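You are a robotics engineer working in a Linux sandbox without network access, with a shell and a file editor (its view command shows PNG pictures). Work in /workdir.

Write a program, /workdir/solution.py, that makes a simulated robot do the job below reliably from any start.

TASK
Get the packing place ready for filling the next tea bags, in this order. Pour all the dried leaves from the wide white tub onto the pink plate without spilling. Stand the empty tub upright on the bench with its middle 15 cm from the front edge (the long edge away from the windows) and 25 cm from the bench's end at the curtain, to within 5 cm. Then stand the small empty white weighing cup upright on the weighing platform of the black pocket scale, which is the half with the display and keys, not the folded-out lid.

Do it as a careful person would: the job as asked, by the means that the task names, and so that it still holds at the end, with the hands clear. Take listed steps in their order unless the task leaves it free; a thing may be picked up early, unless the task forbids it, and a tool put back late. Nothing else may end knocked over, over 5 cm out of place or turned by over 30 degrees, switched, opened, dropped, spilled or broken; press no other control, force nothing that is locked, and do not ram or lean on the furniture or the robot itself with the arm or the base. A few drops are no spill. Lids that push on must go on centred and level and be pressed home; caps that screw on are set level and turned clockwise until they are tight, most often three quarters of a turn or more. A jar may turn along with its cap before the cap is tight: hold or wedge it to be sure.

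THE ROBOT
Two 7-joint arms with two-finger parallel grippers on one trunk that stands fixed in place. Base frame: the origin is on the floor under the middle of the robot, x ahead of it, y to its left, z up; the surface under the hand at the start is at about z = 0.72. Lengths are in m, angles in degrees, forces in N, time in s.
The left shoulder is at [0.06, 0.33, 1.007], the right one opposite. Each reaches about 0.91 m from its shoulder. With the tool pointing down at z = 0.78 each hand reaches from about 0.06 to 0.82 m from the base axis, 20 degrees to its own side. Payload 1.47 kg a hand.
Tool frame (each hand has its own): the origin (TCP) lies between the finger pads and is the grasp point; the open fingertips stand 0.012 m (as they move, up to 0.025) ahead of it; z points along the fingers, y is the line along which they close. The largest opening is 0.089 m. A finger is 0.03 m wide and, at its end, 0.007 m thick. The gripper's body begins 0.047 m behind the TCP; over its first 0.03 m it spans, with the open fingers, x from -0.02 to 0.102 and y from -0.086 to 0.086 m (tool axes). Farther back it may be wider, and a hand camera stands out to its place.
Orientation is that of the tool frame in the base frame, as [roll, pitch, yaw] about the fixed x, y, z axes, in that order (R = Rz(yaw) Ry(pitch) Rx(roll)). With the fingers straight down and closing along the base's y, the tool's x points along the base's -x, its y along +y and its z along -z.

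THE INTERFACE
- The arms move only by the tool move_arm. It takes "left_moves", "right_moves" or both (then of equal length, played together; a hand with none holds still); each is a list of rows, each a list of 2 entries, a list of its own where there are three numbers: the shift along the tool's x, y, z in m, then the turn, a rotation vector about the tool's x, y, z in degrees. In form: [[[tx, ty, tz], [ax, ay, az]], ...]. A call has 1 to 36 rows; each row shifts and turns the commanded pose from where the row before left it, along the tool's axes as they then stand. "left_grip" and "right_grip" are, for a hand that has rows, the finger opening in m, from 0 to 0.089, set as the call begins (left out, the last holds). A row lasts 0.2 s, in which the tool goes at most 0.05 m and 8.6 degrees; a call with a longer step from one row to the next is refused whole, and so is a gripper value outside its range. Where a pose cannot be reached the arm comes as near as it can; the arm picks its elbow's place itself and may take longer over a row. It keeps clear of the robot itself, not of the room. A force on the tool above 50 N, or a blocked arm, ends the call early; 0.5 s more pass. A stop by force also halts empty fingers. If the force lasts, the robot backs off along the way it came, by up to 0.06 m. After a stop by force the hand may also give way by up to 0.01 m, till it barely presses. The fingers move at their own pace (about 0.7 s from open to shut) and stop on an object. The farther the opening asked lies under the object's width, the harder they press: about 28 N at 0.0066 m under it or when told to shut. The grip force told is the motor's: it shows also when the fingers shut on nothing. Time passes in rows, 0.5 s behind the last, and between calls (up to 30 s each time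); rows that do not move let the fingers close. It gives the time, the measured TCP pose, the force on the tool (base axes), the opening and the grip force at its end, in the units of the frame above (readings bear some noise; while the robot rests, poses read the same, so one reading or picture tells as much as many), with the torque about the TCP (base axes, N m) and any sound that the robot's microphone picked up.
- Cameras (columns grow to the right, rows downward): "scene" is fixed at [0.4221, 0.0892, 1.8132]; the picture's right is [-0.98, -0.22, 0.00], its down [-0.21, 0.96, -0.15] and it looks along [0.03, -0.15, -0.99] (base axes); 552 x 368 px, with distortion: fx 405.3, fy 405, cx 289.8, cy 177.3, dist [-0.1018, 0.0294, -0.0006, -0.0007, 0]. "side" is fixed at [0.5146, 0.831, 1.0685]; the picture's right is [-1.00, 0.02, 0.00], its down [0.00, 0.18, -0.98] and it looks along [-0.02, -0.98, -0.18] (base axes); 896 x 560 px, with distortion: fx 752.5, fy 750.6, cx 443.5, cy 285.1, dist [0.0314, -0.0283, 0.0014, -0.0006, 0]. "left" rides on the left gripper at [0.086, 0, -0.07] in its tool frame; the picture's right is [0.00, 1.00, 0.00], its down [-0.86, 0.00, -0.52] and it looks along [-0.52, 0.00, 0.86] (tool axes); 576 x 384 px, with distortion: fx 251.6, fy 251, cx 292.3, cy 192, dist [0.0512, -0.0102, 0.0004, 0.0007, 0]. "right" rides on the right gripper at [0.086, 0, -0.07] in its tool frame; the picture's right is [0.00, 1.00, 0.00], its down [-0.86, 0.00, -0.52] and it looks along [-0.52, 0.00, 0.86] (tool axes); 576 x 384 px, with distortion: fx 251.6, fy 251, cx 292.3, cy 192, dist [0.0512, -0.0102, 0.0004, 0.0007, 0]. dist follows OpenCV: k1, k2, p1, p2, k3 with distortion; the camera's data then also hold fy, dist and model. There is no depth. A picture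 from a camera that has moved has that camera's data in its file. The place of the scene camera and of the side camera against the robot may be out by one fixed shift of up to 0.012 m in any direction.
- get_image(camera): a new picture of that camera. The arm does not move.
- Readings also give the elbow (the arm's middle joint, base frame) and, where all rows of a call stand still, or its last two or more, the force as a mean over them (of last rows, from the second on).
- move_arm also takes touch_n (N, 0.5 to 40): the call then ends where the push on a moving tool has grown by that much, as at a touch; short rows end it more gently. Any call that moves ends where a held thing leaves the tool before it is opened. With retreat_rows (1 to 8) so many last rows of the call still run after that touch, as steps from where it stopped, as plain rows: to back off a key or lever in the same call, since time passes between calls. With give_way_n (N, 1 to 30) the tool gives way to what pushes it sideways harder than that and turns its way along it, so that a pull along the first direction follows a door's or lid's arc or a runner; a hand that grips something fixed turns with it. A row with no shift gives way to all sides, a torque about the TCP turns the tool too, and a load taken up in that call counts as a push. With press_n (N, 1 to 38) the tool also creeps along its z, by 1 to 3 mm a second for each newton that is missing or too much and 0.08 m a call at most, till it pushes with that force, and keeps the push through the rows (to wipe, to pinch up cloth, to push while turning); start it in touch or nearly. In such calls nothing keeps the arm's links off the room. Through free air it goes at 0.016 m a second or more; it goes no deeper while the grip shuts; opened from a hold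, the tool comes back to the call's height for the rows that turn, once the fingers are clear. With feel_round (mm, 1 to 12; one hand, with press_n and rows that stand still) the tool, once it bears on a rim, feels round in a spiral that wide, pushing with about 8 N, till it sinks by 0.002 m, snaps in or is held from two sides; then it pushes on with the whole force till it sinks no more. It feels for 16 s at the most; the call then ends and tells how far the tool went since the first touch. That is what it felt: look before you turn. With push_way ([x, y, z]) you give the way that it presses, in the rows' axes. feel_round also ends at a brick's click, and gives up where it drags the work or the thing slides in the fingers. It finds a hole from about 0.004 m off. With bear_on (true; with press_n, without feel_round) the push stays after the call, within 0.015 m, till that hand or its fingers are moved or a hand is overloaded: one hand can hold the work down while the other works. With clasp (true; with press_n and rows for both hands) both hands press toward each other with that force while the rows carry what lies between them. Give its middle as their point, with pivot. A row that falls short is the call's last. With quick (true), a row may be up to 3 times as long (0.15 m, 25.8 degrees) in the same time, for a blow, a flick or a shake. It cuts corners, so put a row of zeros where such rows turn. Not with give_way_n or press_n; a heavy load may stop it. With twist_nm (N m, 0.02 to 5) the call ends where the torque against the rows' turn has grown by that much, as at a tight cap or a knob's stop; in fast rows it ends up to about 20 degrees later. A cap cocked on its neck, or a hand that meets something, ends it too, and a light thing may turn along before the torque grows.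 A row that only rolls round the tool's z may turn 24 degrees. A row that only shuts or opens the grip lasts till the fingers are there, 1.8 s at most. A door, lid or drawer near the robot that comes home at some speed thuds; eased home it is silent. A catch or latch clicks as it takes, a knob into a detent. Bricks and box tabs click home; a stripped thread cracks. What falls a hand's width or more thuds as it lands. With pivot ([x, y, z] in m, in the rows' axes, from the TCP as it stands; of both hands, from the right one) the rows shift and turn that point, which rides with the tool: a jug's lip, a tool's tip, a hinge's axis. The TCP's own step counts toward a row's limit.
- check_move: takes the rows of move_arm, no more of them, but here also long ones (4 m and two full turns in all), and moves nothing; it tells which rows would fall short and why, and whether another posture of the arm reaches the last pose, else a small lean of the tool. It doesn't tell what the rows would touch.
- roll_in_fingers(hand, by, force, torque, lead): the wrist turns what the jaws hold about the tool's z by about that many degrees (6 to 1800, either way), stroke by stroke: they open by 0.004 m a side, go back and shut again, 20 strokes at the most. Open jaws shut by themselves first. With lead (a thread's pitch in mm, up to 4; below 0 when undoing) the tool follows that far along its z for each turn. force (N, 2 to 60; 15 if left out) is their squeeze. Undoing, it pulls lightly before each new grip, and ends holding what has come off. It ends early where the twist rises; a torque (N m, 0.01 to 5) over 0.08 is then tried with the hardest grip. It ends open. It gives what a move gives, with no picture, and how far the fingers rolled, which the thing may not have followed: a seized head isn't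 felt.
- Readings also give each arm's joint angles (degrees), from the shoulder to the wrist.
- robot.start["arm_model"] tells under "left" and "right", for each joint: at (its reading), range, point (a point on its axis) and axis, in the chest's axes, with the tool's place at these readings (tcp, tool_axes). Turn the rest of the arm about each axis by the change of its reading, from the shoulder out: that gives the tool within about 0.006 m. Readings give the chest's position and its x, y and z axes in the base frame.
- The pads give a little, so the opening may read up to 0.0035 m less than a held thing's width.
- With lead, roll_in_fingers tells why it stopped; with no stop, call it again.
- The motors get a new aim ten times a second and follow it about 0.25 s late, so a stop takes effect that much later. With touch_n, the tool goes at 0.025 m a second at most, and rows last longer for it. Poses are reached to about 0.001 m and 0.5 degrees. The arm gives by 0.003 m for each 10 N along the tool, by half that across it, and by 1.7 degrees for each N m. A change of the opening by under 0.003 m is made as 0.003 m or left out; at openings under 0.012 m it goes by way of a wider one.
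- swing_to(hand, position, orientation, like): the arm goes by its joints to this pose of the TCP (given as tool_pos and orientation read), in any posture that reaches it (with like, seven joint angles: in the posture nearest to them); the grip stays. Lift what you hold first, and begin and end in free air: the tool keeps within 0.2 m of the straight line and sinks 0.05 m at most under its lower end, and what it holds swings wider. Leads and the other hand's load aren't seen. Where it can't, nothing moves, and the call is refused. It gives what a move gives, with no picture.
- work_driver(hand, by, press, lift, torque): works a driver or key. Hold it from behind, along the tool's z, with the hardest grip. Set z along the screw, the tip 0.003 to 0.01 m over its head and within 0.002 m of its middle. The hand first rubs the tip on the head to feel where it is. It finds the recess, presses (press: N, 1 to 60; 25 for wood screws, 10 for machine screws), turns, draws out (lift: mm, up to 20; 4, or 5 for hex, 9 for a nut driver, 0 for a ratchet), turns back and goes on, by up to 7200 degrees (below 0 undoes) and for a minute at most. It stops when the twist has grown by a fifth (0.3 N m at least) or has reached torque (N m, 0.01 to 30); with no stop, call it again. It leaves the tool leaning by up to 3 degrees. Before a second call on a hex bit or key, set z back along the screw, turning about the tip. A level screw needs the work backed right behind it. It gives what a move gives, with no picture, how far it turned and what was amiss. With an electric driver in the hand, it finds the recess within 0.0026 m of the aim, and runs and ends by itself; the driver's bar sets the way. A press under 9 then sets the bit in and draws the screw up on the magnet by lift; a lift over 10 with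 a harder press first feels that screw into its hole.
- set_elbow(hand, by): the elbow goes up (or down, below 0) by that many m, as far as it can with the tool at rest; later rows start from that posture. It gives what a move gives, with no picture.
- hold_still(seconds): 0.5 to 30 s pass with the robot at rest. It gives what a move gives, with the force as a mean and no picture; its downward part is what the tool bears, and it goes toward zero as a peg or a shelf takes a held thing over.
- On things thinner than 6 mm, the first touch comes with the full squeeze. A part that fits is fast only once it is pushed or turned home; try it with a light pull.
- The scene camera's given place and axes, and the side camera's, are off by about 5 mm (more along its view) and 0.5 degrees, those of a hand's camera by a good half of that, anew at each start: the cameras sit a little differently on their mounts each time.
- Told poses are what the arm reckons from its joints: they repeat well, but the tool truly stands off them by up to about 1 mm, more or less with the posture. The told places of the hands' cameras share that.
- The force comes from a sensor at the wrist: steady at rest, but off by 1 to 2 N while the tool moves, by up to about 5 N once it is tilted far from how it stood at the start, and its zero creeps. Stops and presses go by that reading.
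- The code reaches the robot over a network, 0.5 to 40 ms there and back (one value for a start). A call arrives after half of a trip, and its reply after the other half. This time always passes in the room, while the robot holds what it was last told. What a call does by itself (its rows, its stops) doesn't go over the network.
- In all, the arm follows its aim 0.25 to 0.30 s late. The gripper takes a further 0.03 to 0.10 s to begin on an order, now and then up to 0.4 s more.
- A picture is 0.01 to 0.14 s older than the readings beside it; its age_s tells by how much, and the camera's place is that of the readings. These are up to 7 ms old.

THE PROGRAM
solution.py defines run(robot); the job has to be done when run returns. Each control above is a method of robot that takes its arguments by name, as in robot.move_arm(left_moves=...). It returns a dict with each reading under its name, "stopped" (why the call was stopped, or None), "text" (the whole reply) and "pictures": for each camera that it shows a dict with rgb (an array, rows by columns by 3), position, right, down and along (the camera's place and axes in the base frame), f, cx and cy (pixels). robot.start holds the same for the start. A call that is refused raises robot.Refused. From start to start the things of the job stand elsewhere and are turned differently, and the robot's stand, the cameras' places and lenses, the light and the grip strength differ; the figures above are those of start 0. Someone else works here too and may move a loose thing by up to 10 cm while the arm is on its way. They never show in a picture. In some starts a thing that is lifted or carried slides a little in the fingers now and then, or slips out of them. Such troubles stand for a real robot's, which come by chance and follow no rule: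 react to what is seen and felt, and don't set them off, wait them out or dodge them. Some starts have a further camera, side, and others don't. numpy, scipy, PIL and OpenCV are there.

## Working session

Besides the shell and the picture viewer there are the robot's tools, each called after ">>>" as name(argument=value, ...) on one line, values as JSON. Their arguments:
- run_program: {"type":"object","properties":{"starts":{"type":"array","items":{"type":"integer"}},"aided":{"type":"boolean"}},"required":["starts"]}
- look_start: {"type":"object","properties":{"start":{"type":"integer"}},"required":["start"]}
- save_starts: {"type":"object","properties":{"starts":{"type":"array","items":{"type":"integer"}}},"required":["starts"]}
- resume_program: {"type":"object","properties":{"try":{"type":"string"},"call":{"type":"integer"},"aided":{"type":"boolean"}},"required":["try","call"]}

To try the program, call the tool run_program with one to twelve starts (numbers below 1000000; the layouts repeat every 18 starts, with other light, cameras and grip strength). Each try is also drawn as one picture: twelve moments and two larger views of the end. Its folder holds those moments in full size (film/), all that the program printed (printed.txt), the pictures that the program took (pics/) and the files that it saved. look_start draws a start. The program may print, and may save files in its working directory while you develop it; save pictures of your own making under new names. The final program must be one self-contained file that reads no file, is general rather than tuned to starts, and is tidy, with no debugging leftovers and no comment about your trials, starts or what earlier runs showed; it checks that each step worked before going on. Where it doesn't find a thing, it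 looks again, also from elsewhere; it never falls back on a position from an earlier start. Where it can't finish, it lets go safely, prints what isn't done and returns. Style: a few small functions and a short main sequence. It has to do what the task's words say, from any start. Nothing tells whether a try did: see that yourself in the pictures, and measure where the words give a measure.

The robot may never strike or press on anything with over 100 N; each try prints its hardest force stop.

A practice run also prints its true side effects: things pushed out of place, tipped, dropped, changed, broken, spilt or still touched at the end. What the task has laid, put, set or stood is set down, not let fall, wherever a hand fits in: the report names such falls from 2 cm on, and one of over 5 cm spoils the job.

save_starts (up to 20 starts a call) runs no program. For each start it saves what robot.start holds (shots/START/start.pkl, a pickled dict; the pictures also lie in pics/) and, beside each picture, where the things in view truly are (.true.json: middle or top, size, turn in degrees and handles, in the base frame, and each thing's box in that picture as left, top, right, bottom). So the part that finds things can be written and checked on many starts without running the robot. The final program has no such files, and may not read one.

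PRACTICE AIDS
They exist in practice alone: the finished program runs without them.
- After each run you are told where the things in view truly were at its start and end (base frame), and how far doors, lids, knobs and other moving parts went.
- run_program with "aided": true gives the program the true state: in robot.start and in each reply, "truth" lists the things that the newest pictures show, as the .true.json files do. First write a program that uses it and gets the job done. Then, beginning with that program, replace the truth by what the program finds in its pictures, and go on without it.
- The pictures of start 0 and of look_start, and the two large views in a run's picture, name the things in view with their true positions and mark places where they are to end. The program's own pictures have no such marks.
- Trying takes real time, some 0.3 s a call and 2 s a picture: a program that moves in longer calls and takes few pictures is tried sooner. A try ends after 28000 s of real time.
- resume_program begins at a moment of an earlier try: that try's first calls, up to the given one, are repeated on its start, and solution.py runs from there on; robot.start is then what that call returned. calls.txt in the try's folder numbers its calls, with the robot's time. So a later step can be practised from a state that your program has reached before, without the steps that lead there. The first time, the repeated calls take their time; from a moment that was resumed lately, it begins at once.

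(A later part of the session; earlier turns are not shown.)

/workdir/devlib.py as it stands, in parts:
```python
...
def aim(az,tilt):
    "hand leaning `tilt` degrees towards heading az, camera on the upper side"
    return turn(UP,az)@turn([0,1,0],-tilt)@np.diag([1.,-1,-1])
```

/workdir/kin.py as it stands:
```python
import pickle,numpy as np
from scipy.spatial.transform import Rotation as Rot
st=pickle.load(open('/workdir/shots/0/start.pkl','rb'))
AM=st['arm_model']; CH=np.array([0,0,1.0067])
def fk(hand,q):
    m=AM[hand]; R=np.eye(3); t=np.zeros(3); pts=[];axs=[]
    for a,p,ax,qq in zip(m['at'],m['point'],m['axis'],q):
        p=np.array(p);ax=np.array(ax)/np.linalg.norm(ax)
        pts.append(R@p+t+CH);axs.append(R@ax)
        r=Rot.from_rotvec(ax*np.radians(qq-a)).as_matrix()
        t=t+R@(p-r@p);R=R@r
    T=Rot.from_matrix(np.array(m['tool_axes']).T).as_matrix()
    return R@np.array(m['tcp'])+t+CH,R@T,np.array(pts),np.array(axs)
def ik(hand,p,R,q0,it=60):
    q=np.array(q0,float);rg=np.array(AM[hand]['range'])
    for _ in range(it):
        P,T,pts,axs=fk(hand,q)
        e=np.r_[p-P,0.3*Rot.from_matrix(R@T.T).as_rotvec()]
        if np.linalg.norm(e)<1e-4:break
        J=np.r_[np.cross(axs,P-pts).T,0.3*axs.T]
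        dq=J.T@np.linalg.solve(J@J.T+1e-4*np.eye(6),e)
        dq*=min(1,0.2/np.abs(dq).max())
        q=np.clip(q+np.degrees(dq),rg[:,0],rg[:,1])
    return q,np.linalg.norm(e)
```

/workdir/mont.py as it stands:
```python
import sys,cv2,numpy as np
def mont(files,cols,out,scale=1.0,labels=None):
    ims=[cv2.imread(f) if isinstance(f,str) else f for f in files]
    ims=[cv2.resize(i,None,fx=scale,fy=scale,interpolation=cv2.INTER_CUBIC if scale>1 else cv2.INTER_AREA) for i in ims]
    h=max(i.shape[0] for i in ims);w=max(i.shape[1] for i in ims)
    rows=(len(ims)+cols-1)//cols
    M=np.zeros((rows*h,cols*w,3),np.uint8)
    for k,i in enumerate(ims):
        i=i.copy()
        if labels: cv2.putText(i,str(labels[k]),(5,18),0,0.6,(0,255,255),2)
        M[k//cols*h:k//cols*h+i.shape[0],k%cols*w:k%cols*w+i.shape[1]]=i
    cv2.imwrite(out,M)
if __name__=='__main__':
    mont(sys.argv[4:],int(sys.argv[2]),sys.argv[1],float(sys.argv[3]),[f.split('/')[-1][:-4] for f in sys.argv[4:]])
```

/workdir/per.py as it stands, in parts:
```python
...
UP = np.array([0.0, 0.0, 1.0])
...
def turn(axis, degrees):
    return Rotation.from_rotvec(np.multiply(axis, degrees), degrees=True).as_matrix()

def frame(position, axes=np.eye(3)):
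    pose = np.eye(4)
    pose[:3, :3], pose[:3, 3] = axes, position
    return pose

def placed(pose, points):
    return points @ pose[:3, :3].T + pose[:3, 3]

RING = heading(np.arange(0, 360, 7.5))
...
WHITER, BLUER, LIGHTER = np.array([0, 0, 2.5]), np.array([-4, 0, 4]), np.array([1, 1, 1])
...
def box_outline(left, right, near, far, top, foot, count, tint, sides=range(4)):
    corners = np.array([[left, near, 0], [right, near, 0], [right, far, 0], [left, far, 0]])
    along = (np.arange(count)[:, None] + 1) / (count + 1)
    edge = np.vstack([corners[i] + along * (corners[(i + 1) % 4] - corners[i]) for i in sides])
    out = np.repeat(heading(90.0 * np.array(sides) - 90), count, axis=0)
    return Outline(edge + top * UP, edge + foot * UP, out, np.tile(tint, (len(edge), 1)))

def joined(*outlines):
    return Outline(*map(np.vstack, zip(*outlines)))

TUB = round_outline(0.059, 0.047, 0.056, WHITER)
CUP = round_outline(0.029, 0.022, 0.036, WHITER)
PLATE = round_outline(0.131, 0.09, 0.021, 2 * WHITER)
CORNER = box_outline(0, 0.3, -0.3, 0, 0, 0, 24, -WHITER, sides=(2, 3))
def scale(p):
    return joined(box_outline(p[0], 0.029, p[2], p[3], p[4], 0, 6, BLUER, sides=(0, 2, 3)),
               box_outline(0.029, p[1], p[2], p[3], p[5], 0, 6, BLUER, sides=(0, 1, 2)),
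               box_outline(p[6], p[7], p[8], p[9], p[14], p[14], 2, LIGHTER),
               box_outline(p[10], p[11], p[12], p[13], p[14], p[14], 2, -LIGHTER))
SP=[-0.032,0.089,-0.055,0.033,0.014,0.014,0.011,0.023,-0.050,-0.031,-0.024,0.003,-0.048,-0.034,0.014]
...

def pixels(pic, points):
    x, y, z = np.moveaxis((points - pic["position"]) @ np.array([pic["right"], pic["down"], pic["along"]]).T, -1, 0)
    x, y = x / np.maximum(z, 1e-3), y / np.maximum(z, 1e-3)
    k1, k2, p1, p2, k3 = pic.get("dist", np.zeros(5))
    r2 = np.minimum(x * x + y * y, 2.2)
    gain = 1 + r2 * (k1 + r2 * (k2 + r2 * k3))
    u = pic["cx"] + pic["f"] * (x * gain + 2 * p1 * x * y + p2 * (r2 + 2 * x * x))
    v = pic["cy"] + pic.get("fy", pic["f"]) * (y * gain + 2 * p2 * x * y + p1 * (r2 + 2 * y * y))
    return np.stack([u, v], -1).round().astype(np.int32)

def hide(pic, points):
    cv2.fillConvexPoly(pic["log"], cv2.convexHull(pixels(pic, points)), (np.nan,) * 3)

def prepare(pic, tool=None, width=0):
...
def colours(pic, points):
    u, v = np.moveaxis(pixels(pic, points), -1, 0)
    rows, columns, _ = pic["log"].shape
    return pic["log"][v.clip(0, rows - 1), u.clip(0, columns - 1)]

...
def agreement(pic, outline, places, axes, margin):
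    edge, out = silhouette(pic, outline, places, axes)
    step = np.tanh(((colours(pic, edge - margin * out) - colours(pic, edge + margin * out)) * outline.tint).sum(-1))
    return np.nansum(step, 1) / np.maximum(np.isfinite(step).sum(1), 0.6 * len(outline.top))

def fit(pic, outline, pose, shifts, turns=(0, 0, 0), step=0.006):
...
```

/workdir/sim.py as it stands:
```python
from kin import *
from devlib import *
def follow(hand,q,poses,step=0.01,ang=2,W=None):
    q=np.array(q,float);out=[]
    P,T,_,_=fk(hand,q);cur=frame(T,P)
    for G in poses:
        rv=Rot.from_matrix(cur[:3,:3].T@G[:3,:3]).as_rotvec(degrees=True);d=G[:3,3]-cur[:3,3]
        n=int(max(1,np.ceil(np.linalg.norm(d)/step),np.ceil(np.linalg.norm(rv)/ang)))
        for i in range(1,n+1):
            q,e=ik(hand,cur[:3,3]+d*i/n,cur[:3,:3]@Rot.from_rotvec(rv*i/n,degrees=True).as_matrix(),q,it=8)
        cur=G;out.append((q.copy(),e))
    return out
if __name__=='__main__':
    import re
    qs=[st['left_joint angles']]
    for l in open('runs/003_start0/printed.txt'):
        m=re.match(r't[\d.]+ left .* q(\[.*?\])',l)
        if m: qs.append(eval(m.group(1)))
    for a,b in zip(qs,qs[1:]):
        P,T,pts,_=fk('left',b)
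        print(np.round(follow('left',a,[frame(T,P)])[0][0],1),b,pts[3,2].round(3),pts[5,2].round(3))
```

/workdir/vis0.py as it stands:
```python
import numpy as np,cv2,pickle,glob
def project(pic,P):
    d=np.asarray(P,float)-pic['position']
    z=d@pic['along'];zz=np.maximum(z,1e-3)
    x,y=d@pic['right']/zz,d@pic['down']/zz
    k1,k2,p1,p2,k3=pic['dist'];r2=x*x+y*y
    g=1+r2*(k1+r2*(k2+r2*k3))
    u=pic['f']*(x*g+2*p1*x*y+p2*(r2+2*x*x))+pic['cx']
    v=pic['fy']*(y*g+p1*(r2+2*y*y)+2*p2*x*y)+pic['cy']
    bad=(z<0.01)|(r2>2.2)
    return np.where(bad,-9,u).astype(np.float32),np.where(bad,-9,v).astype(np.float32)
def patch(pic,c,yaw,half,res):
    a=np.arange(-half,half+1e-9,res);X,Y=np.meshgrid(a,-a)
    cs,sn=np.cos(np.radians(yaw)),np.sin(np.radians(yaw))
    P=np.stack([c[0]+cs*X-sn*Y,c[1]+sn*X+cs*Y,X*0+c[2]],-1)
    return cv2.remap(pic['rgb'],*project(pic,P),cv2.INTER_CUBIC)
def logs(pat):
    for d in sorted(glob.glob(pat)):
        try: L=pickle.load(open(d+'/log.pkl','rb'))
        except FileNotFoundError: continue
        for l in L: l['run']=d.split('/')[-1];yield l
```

View /workdir/v/a.png

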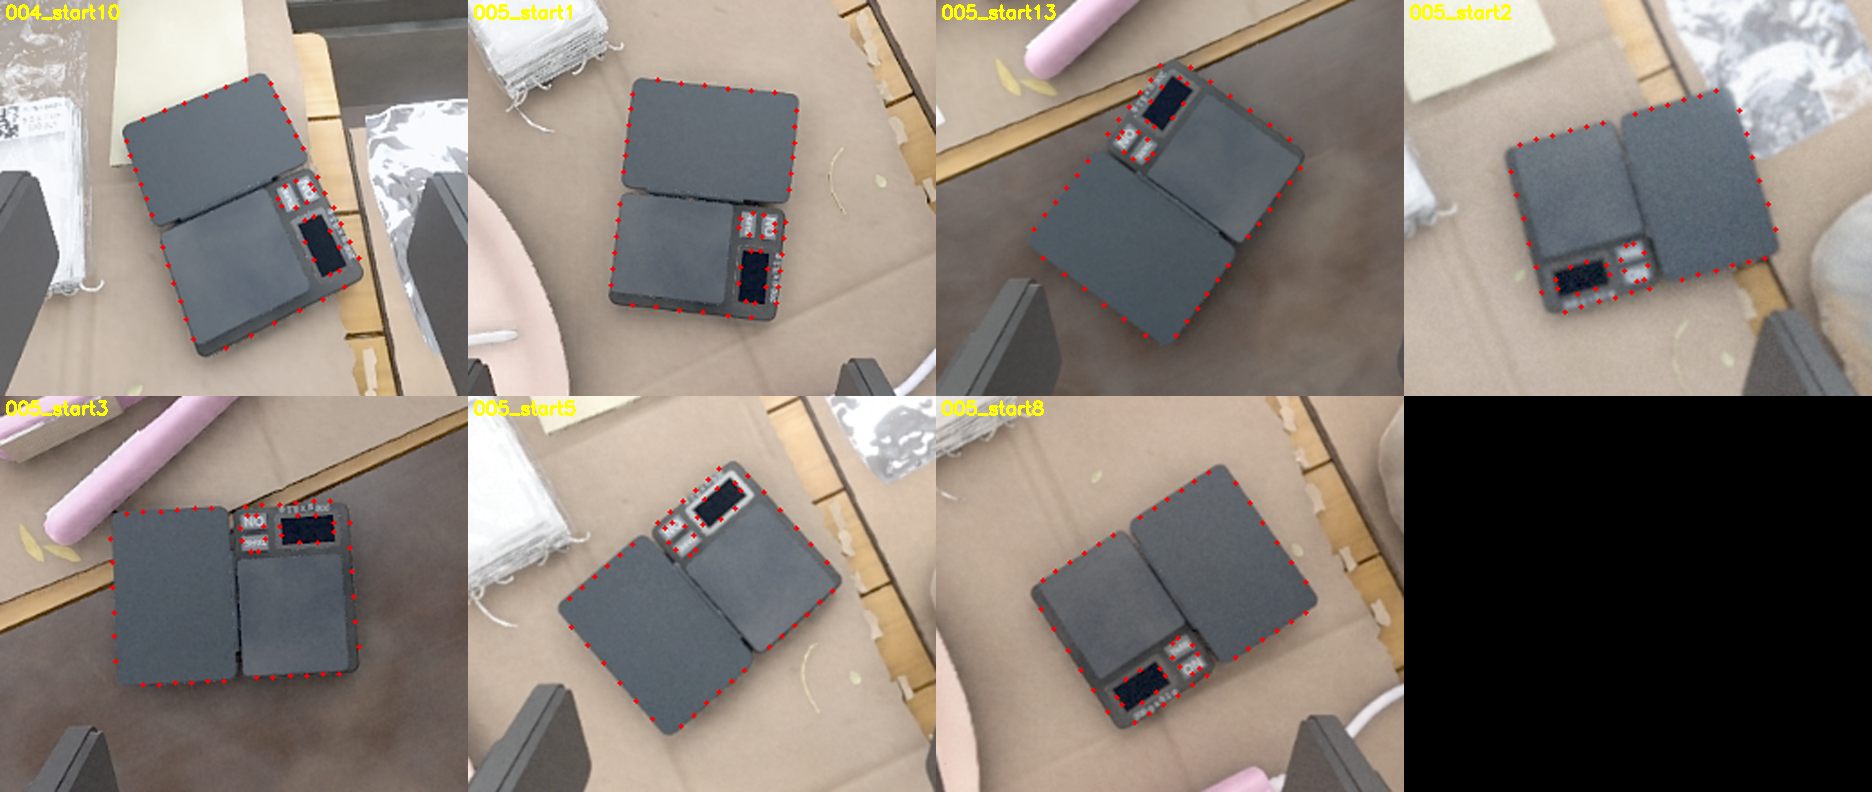

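```bash
cd /workdir && cat > t5.py <<'EOF'
from per import *
import per
from vis0 import logs
from t4 import find_scale
D=[];B={}
L=list(logs('runs/00[45]*'))
for l in L:
    if l['tag']=='left cup' and l['run'][9:] not in('3','13'):
        p=prepare(l['pic'],l['pose'],l['width']);t=l['truth']['weighing cup'];c=np.array(t['centre'])-[0,0,0.018]
        f,s=fit(p,CUP,frame(c),[0.012,0.012,0.012]);B[l['run']]=f[:3,3]-c;print(l['run'],B[l['run']].round(4),t['foot_top_z'])
for l in L:
    if l['run'] in B and l['tag'] in('over scale','before scale','left cup'):
        p=prepare(l['pic'],l['pose'],l['width'])
        if l['tag']!='over scale':
            c=np.array(l['truth']['weighing cup']['centre'])-[0,0,0.018]+B[l['run']]
            hide(p,np.vstack([CUP.top*[1.1,1.1,1],CUP.foot])+c)
        t=l['truth']['scale platform'];D.append((p,frame(np.array(t['top'])-[0,0,0.017]+B[l['run']],turn(UP,t['yaw']))))
def sc(P,m):
    O=scale(P);return np.mean([agreement(p,O,T[None,:3,3],T[None,:3,:3],m)[0] for p,T in D])
P=np.array(SP)
for m in (0.003,0.002,0.0015,0.001):
  for it in range(3):
    for i in range(len(P)):
        c=[P[i]+d for d in np.arange(-6,7)*0.0005];P[i]=c[np.argmax([sc(np.r_[P[:i],v,P[i+1:]],m) for v in c])]
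  print(m,P.round(4).tolist(),sc(P,m),sc(np.array(SP),m))
EOF
python3 t5.py
```

```text
004_start10 [-0.0011  0.0026  0.003 ] [0.74, 0.776]
005_start1 [ 0.0008  0.003  -0.0097] [0.74, 0.776]
005_start2 [ 0.0004 -0.0008  0.0052] [0.74, 0.776]
005_start5 [ 0.0011 -0.0011 -0.0004] [0.74, 0.776]
005_start8 [ 0.0015 -0.0034 -0.0004] [0.74, 0.776]
0.003 [-0.031, 0.0875, -0.0565, 0.03, 0.012, 0.0145, 0.0115, 0.025, -0.053, -0.034, -0.0235, 0.003, -0.051, -0.039, 0.0115] 0.9354964615759465 0.7746293779838237
0.002 [-0.031, 0.0875, -0.0565, 0.03, 0.012, 0.0145, 0.011, 0.025, -0.053, -0.034, -0.023, 0.0025, -0.051, -0.038, 0.012] 0.9030365593698565 0.6091046268900728
0.0015 [-0.031, 0.0875, -0.0565, 0.03, 0.0115, 0.0145, 0.011, 0.0245, -0.053, -0.034, -0.023, 0.0025, -0.0505, -0.038, 0.0125] 0.8576682942749547 0.5228548456955618
0.001 [-0.0305, 0.087, -0.056, 0.03, 0.012, 0.015, 0.0105, 0.024, -0.053, -0.034, -0.023, 0.0025, -0.0495, -0.037, 0.0125] 0.7545024514606292 0.39174308864814644
```

```bash
cd /workdir && cat > simcup.py <<'EOF'
from sim import *
from simpour import things
S=np.array([0.06,-0.33,1.007])
def wrist(T): return T[:3,3]-0.247*T[:3,2]-0.076*T[:3,0]
def reach(T):
    t=T[:3,2];v=T[:3,3]-0.247*t-S;a=v@t;return np.hypot(a,np.linalg.norm(v-a*t)-0.076)
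def like(T,sgn=1):
    w=wrist(T)-[0.06,-0.33*sgn,0];h=np.degrees(np.arctan2(w[1],w[0]));yaw=np.degrees(np.arctan2(T[0,1],-T[1,1]))
    return [sgn*h,20,0,110,0,30,sgn*(h-yaw)]
if __name__=='__main__':
    print(AM['right']['range'])
    for c in ([0.922,-0.229,0.77],[0.857,-0.236,0.77]):
        for b in (35,45,55,60,65,70): print(b,np.round([reach(frame(aim(a,b),c)) for a in (10,5,0,-5,-10,-15,-20,-25,-30)],3))
EOF
head -20 simpour.py; python3 simcup.py
```

```text
from sim import *
import json,glob,sys
def things(s):
    th={}
    for f in glob.glob(f'shots/{s}/pics/*.true.json'):
        for t in json.load(open(f))['things']: th[t['name']]=t
    return th
print('J6 axis',fk('left',[-35.9,117,95,93.6,-31,-4.8,-176])[3][5], fk('left',[0,30,0,90,0,60,180])[3][5], fk('right',[0,30,0,90,0,60,180])[3][5])
def low(hand,q):
    P,T,pts,ax=fk(hand,q)
    j6=pts[5];j7=P-0.247*T[:,2]
    return min(j6[2]+0.06*ax[5][2],j7[2],j6[2]-0.02*ax[5][2])-0.045, pts[3][2]
def trial(s,az,flip,verbose=False):
    th=things(s);q=pickle.load(open(f'shots/{s}/start.pkl','rb'))['left_joint angles']
    tub=np.array(th['leaf tub']['centre']);tub[2]=0.72
    plate=np.array(th['plastic plate']['centre'])
    u=heading(az);side=np.cross(UP,u)
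    R=turn(side,10)@turn(UP,az+(270 if flip else 90))@DOWN
    G=frame(R,tub+u*0.0565+UP*0.055);hold=np.linalg.inv(frame(np.eye(3),tub))@G
    lip=-u*0.059+UP*0.056
J6 axis [ 0.1208 -0.0447 -0.9917] [ 0.0002  1.     -0.    ] [0. 1. 0.]
[[-175.0, 175.0], [-116.0, 118.0], [-175.0, 175.0], [-3.0, 181.0], [-175.0, 175.0], [-95.0, 178.0], [-175.0, 175.0]]
35 [0.669 0.669 0.669 0.671 0.674 0.677 0.681 0.687 0.693]
45 [0.65  0.65  0.651 0.652 0.655 0.658 0.663 0.669 0.676]
55 [0.642 0.642 0.642 0.643 0.644 0.647 0.652 0.658 0.665]
60 [0.641 0.642 0.641 0.641 0.642 0.644 0.648 0.654 0.662]
65 [0.644 0.644 0.643 0.642 0.641 0.643 0.646 0.652 0.66 ]
70 [0.648 0.649 0.646 0.643 0.641 0.642 0.645 0.651 0.659]
35 [0.604 0.604 0.604 0.606 0.609 0.612 0.617 0.622 0.628]
45 [0.586 0.586 0.586 0.588 0.59  0.594 0.599 0.605 0.612]
55 [0.579 0.578 0.579 0.579 0.581 0.584 0.588 0.594 0.602]
60 [0.579 0.579 0.579 0.578 0.579 0.581 0.585 0.591 0.599]
65 [0.582 0.582 0.581 0.579 0.578 0.58  0.583 0.589 0.597]
70 [0.587 0.588 0.584 0.58  0.578 0.579 0.582 0.588 0.596]
```

```bash
cd /workdir && cat > simcup2.py <<'EOF'
from sim import *
import json,glob
def things(s):
    th={}
    for f in glob.glob(f'shots/{s}/pics/*.true.json'):
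        for t in json.load(open(f))['things']: th[t['name']]=t
    return th
S=np.array([0.06,-0.33,1.007])
def wrist(T): return T[:3,3]-0.247*T[:3,2]-0.076*T[:3,0]
def reach(T):
    t=T[:3,2];v=T[:3,3]-0.247*t-S;a=v@t;return np.hypot(a,np.linalg.norm(v-a*t)-0.076)
def like(T,sgn=1):
    w=wrist(T)-[0.06,-0.33*sgn,0];h=np.degrees(np.arctan2(w[1],w[0]));yaw=np.degrees(np.arctan2(T[0,1],-T[1,1]))
    return [sgn*h,20,0,110,0,30,sgn*(h-yaw)]
def sh(T,d): T=T.copy();T[:3,3]+=d;return T
for s in range(18):
    th=things(s);cup=np.array(th['weighing cup']['centre']);cup[2]=0.75;sc=np.array(th['scale platform']['top'])+UP*0.03
    c=[(-25,35),(-25,45),(-15,45),(-15,55),(0,55)]
    paz,b=min(c,key=lambda ab:max(reach(frame(aim(*ab),sc)),0.63));P=frame(aim(paz,b),sc)
    for az in range(-25,-140,-10):
        G=frame(aim(az,b),cup)
        if reach(sh(G,UP*0.1))>0.30:break
    H=sh(G,UP*0.1);q,e=ik('right',H[:3,3],H[:3,:3],like(H),it=200)
    mid=frame(aim(paz,b),[min(0.58,sc[0]-0.1),sc[1]+0.02,0.79])
    o=follow('right',q,[G,sh(G,UP*0.04),mid,sh(P,UP*0.02),P])
    print(s,cup[:2],az,b,'%.2f'%reach(H),q.round().astype(int),'G',o[0][0].round().astype(int),'mid %.2f'%reach(mid),o[2][0].round().astype(int),'P',o[-1][0].round().astype(int),'%.4f'%max(e,*[x[1] for x in o]))
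EOF
python3 simcup2.py | sed 's/  */ /g'
```

```text
0 [ 0.355 -0.223] -85 35 0.31 [ 49 -4 -10 144 -33 65 145] G [ 48 13 -12 145 -37 48 153] mid 0.39 [ 37 24 -16 124 -67 21 111] P [ 18 55 -4 77 -44 28 77] 0.0000
1 [ 0.417 -0.399] -95 35 0.31 [ 21 -3 -14 144 -44 56 133] G [ 20 15 -16 144 -51 41 145] mid 0.38 [ 27 23 -6 125 -73 23 113] P [ 15 48 -1 89 -55 25 87] 0.0001
2 [ 0.406 -0.251] -75 35 0.31 [ 44 -3 -14 144 -42 58 135] G [ 43 15 -15 144 -48 42 146] mid 0.37 [ 34 22 -19 127 -74 17 112] P [ 10 66 1 57 -39 33 64] 0.0001
3 [ 0.317 -0.224] -95 35 0.31 [ 49 -6 -8 146 -26 69 152] G [ 48 11 -9 148 -30 51 159] mid 0.28 [ 51 7 -6 146 -69 35 132] P [ 44 20 -12 134 -75 26 127] 0.0001
4 [ 0.46 -0.094] -25 35 0.33 [ 61 5 -22 138 -58 36 113] G [ 61 23 -24 135 -71 24 131] mid 0.40 [ 48 27 -24 122 -57 20 107] P [ 26 54 -11 80 -38 27 77] 0.0000
5 [ 0.578 -0.059] -25 35 0.44 [ 57 24 -25 116 -42 31 96] G [ 58 38 -27 114 -46 20 106] mid 0.36 [ 53 26 -41 130 -62 7 105] P [ 13 68 -6 55 -28 32 58] 0.0001
6 [ 0.336 -0.094] -45 35 0.31 [ 72 -2 -14 144 -43 56 133] G [ 71 15 -15 143 -50 41 145] mid 0.42 [ 50 29 -22 119 -54 23 106] P [ 27 57 -10 74 -36 30 77] 0.0000
7 [ 0.504 -0.288] -55 35 0.32 [ 36 3 -20 140 -56 40 117] G [ 36 21 -22 137 -68 27 134] mid 0.39 [ 37 24 -15 124 -67 21 111] P [ 21 49 -7 88 -48 24 84] 0.0001
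8 [ 0.254 -0.13 ] -75 35 0.31 [ 71 -5 -8 145 -25 70 153] G [ 70 12 -8 146 -28 52 160] mid 0.37 [ 43 24 -26 127 -67 15 109] P [ 22 48 -12 91 -44 20 80] 0.0001
9 [ 0.329 -0.334] -125 35 0.31 [ 23 -6 -7 146 -23 70 155] G [ 22 11 -8 147 -26 52 161] mid 0.45 [ 32 31 4 111 -63 36 112] P [ 23 52 4 81 -55 37 93] 0.0001
10 [ 0.49 -0.243] -55 55 0.33 [ 56 11 -23 137 -67 57 140] G [ 54 29 -22 133 -72 48 153] mid 0.32 [ 37 22 -20 132 -157 27 175] P [ 1 88 13 31 -59 10 48] 0.0045
11 [ 0.304 -0.199] -95 35 0.32 [ 52 -5 -7 144 -24 70 154] G [ 52 12 -8 146 -26 52 160] mid 0.45 [ 43 31 -9 112 -56 31 108] P [ 30 51 -6 82 -46 33 89] 0.0001
12 [0.533 0.025] -25 35 0.47 [ 65 27 -22 109 -38 39 100] G [ 65 40 -23 108 -41 29 109] mid 0.42 [ 57 31 -29 119 -47 21 101] P [ 35 53 -17 83 -32 26 78] 0.0001
13 [ 0.393 -0.103] -35 35 0.30 [ 66 -1 -17 144 -52 47 124] G [ 65 17 -19 142 -63 33 139] mid 0.40 [ 60 24 -17 123 -54 32 116] P [ 50 37 -17 109 -50 27 106] 0.0001
14 [ 0.493 -0.409] -65 35 0.30 [ 20 1 -20 143 -61 36 115] G [ 19 19 -22 139 -76 25 136] mid 0.37 [ 28 22 -10 126 -75 21 113] P [ 12 54 0 79 -50 27 78] 0.0001
15 [ 0.494 -0.432] -65 35 0.30 [ 16 1 -21 143 -62 34 113] G [ 16 20 -23 139 -79 23 135] mid 0.39 [ 29 24 -6 123 -70 24 113] P [ 19 45 -3 93 -57 25 91] 0.0001
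16 [ 0.336 -0.14 ] -65 35 0.32 [ 65 -2 -12 143 -35 63 141] G [ 64 15 -13 143 -40 47 150] mid 0.42 [ 47 29 -18 118 -56 25 107] P [ 29 53 -10 80 -40 29 82] 0.0000
17 [ 0.546 -0.276] -25 35 0.31 [ 35 6 -29 140 -72 16 100] G [ 34 25 -28 131 -106 8 141] mid 0.38 [ 40 24 -21 125 -67 19 110] P [ 19 53 -7 80 -42 25 77] 0.0001
```

```bash
cd /workdir && python3 - <<'EOF'
s=open('per.py').read()
a=s.index('def scale(p)');b=s.index('def pixels')
s=s[:a]+'''SCALE = joined(box_outline(-0.031, 0.087, -0.056, 0.030, 0.0135, 0, 9, BLUER),
               box_outline(0.011, 0.024, -0.053, -0.034, 0.012, 0.012, 2, LIGHTER),
               box_outline(-0.023, 0.003, -0.050, -0.038, 0.012, 0.012, 2, -LIGHTER))

'''+s[b:]
s=s.replace('0.131, 0.09','0.134, 0.09')
open('per.py','w').write(s)
EOF
cat > t6.py <<'EOF'
from per import *
from vis0 import logs
from mont import mont
import collections
R=collections.defaultdict(list);ims=[];lab=[]
for l in logs('runs/00[45]*'):
    if l['cam']!='left':continue
    p=prepare(l['pic'],l['pose'],l['width']);T=l['pose']
    if l['tag']=='at tub':
        c=np.array(l['truth']['leaf tub']['centre']);c[2]=0.72;held=np.linalg.inv(T)@frame(c)
    if l['tag'] in('lifted','t20','t60','back','over goal'):
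        f,s=fit(p,TUB,T@held,[0.006]*3,[12,12,12] if 0 else [12,12,0])
        if l['tag']=='lifted': ref=np.linalg.inv(T)@f;held=ref
        h=np.linalg.inv(T)@f
        disc=np.vstack([RING*r for r in np.arange(0.002,0.05,0.002)])+0.056*UP
        c=colours(p,placed(f,disc));g=c[:,1]-c[:,2];g=g[np.isfinite(g)];g=g-np.percentile(g,25)
        R[l['tag']].append('%.2f %s %d leaf %.3f %.3f'%(s,np.round((h[:3,3]-ref[:3,3])*1000).astype(int),np.degrees(np.arccos(min(1,h[:3,2]@ref[:3,2]))),(g>0.1).mean(),(g>0.15).mean()))
        if l['tag'] in('t20','t60','back'):
            hide(p,placed(T@held,np.vstack([TUB.top,TUB.foot])*[1.08,1.08,1]))
            c=np.array(l['truth']['plastic plate']['centre']);c[2]=0.723
            f2,s2=fit(p,PLATE,frame(c+[0.02,0.03,0]),[0.12,0.12,0],step=0.012)
            R['plate '+l['tag']].append('%.2f %s'%(s2,np.round((f2[:3,3]-c)*1000).astype(int)))
for k in sorted(R):print(k,*R[k],sep=' | ')
EOF
python3 t6.py
```

```text
back | 0.94 [-1  1 -1] 0 leaf 0.000 0.000 | 0.87 [ 0  1 -2] 1 leaf 0.000 0.000 | 0.94 [-1 -1 -7] 1 leaf 0.000 0.000 | 0.90 [ 1 -1 -2] 1 leaf 0.000 0.000 | 0.86 [ 0 -1 -3] 0 leaf 0.000 0.000 | 0.92 [-1  5  1] 20 leaf 0.000 0.000 | 0.84 [ 0  1 -1] 1 leaf 0.000 0.000
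lifted | 0.99 [0 0 0] 0 leaf 0.133 0.124 | 0.99 [0 0 0] 0 leaf 0.108 0.105 | 0.98 [0 0 0] 0 leaf 0.120 0.115 | 1.00 [0 0 0] 0 leaf 0.110 0.106 | 1.00 [0 0 0] 0 leaf 0.110 0.105 | 0.66 [0 0 0] 0 leaf 0.167 0.151 | 0.96 [0 0 0] 0 leaf 0.114 0.110
over goal | 0.99 [-1  1 -1] 0 leaf 0.000 0.000 | 1.00 [ 0  0 -1] 0 leaf 0.000 0.000 | 0.98 [ 0  0 -8] 0 leaf 0.000 0.000 | 1.00 [ 0 -2 -6] 1 leaf 0.000 0.000 | 1.00 [ 0 -2 -3] 1 leaf 0.000 0.000 | 0.98 [-1  4  1] 19 leaf 0.000 0.000 | 1.00 [ 0 -1 -1] 0 leaf 0.000 0.000
plate back | 0.57 [ 0 -3  0] | 0.51 [-3  3  0] | 0.31 [ 0 -3  0] | 0.37 [-3  3  0] | 0.55 [-4 -5  0] | 0.42 [0 3 0] | 0.54 [-4  0  0]
plate t20 | 0.57 [ 0 -2  0] | 0.55 [-3  5  0] | 0.32 [ 0 -3  0] | 0.44 [0 8 0] | 0.56 [-4 -6  0] | 0.44 [0 3 0] | 0.54 [-4  0  0]
plate t60 | 0.23 [  85 -103    0] | 0.25 [1 5 0] | 0.25 [1 1 0] | 0.26 [101 -86   0] | 0.28 [-1 -6  0] | 0.19 [108 -89   0] | 0.29 [0 1 0]
t20 | 0.94 [ 0  1 -1] 0 leaf 0.116 0.113 | 0.85 [ 0  1 -1] 1 leaf 0.088 0.081 | 0.96 [ 0 -1  0] 0 leaf 0.111 0.106 | 0.90 [ 0  0 -1] 1 leaf 0.100 0.094 | 0.85 [ 0 -1 -2] 0 leaf 0.095 0.089 | 0.92 [0 5 0] 21 leaf 0.101 0.096 | 0.85 [ 1  0 -1] 1 leaf 0.087 0.081
t60 | 0.51 [ 2  2 -7] 6 leaf 0.134 0.121 | 0.58 [-1  0  0] 1 leaf 0.398 0.369 | 0.56 [-1  0  0] 1 leaf 0.377 0.355 | 0.58 [ 1 -1 -2] 2 leaf 0.371 0.353 | 0.57 [ 0 -1 -1] 0 leaf 0.425 0.396 | 0.50 [ 5  3 -9] 9 leaf 0.159 0.147 | 0.58 [ 0 -1  1] 1 leaf 0.506 0.471
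```

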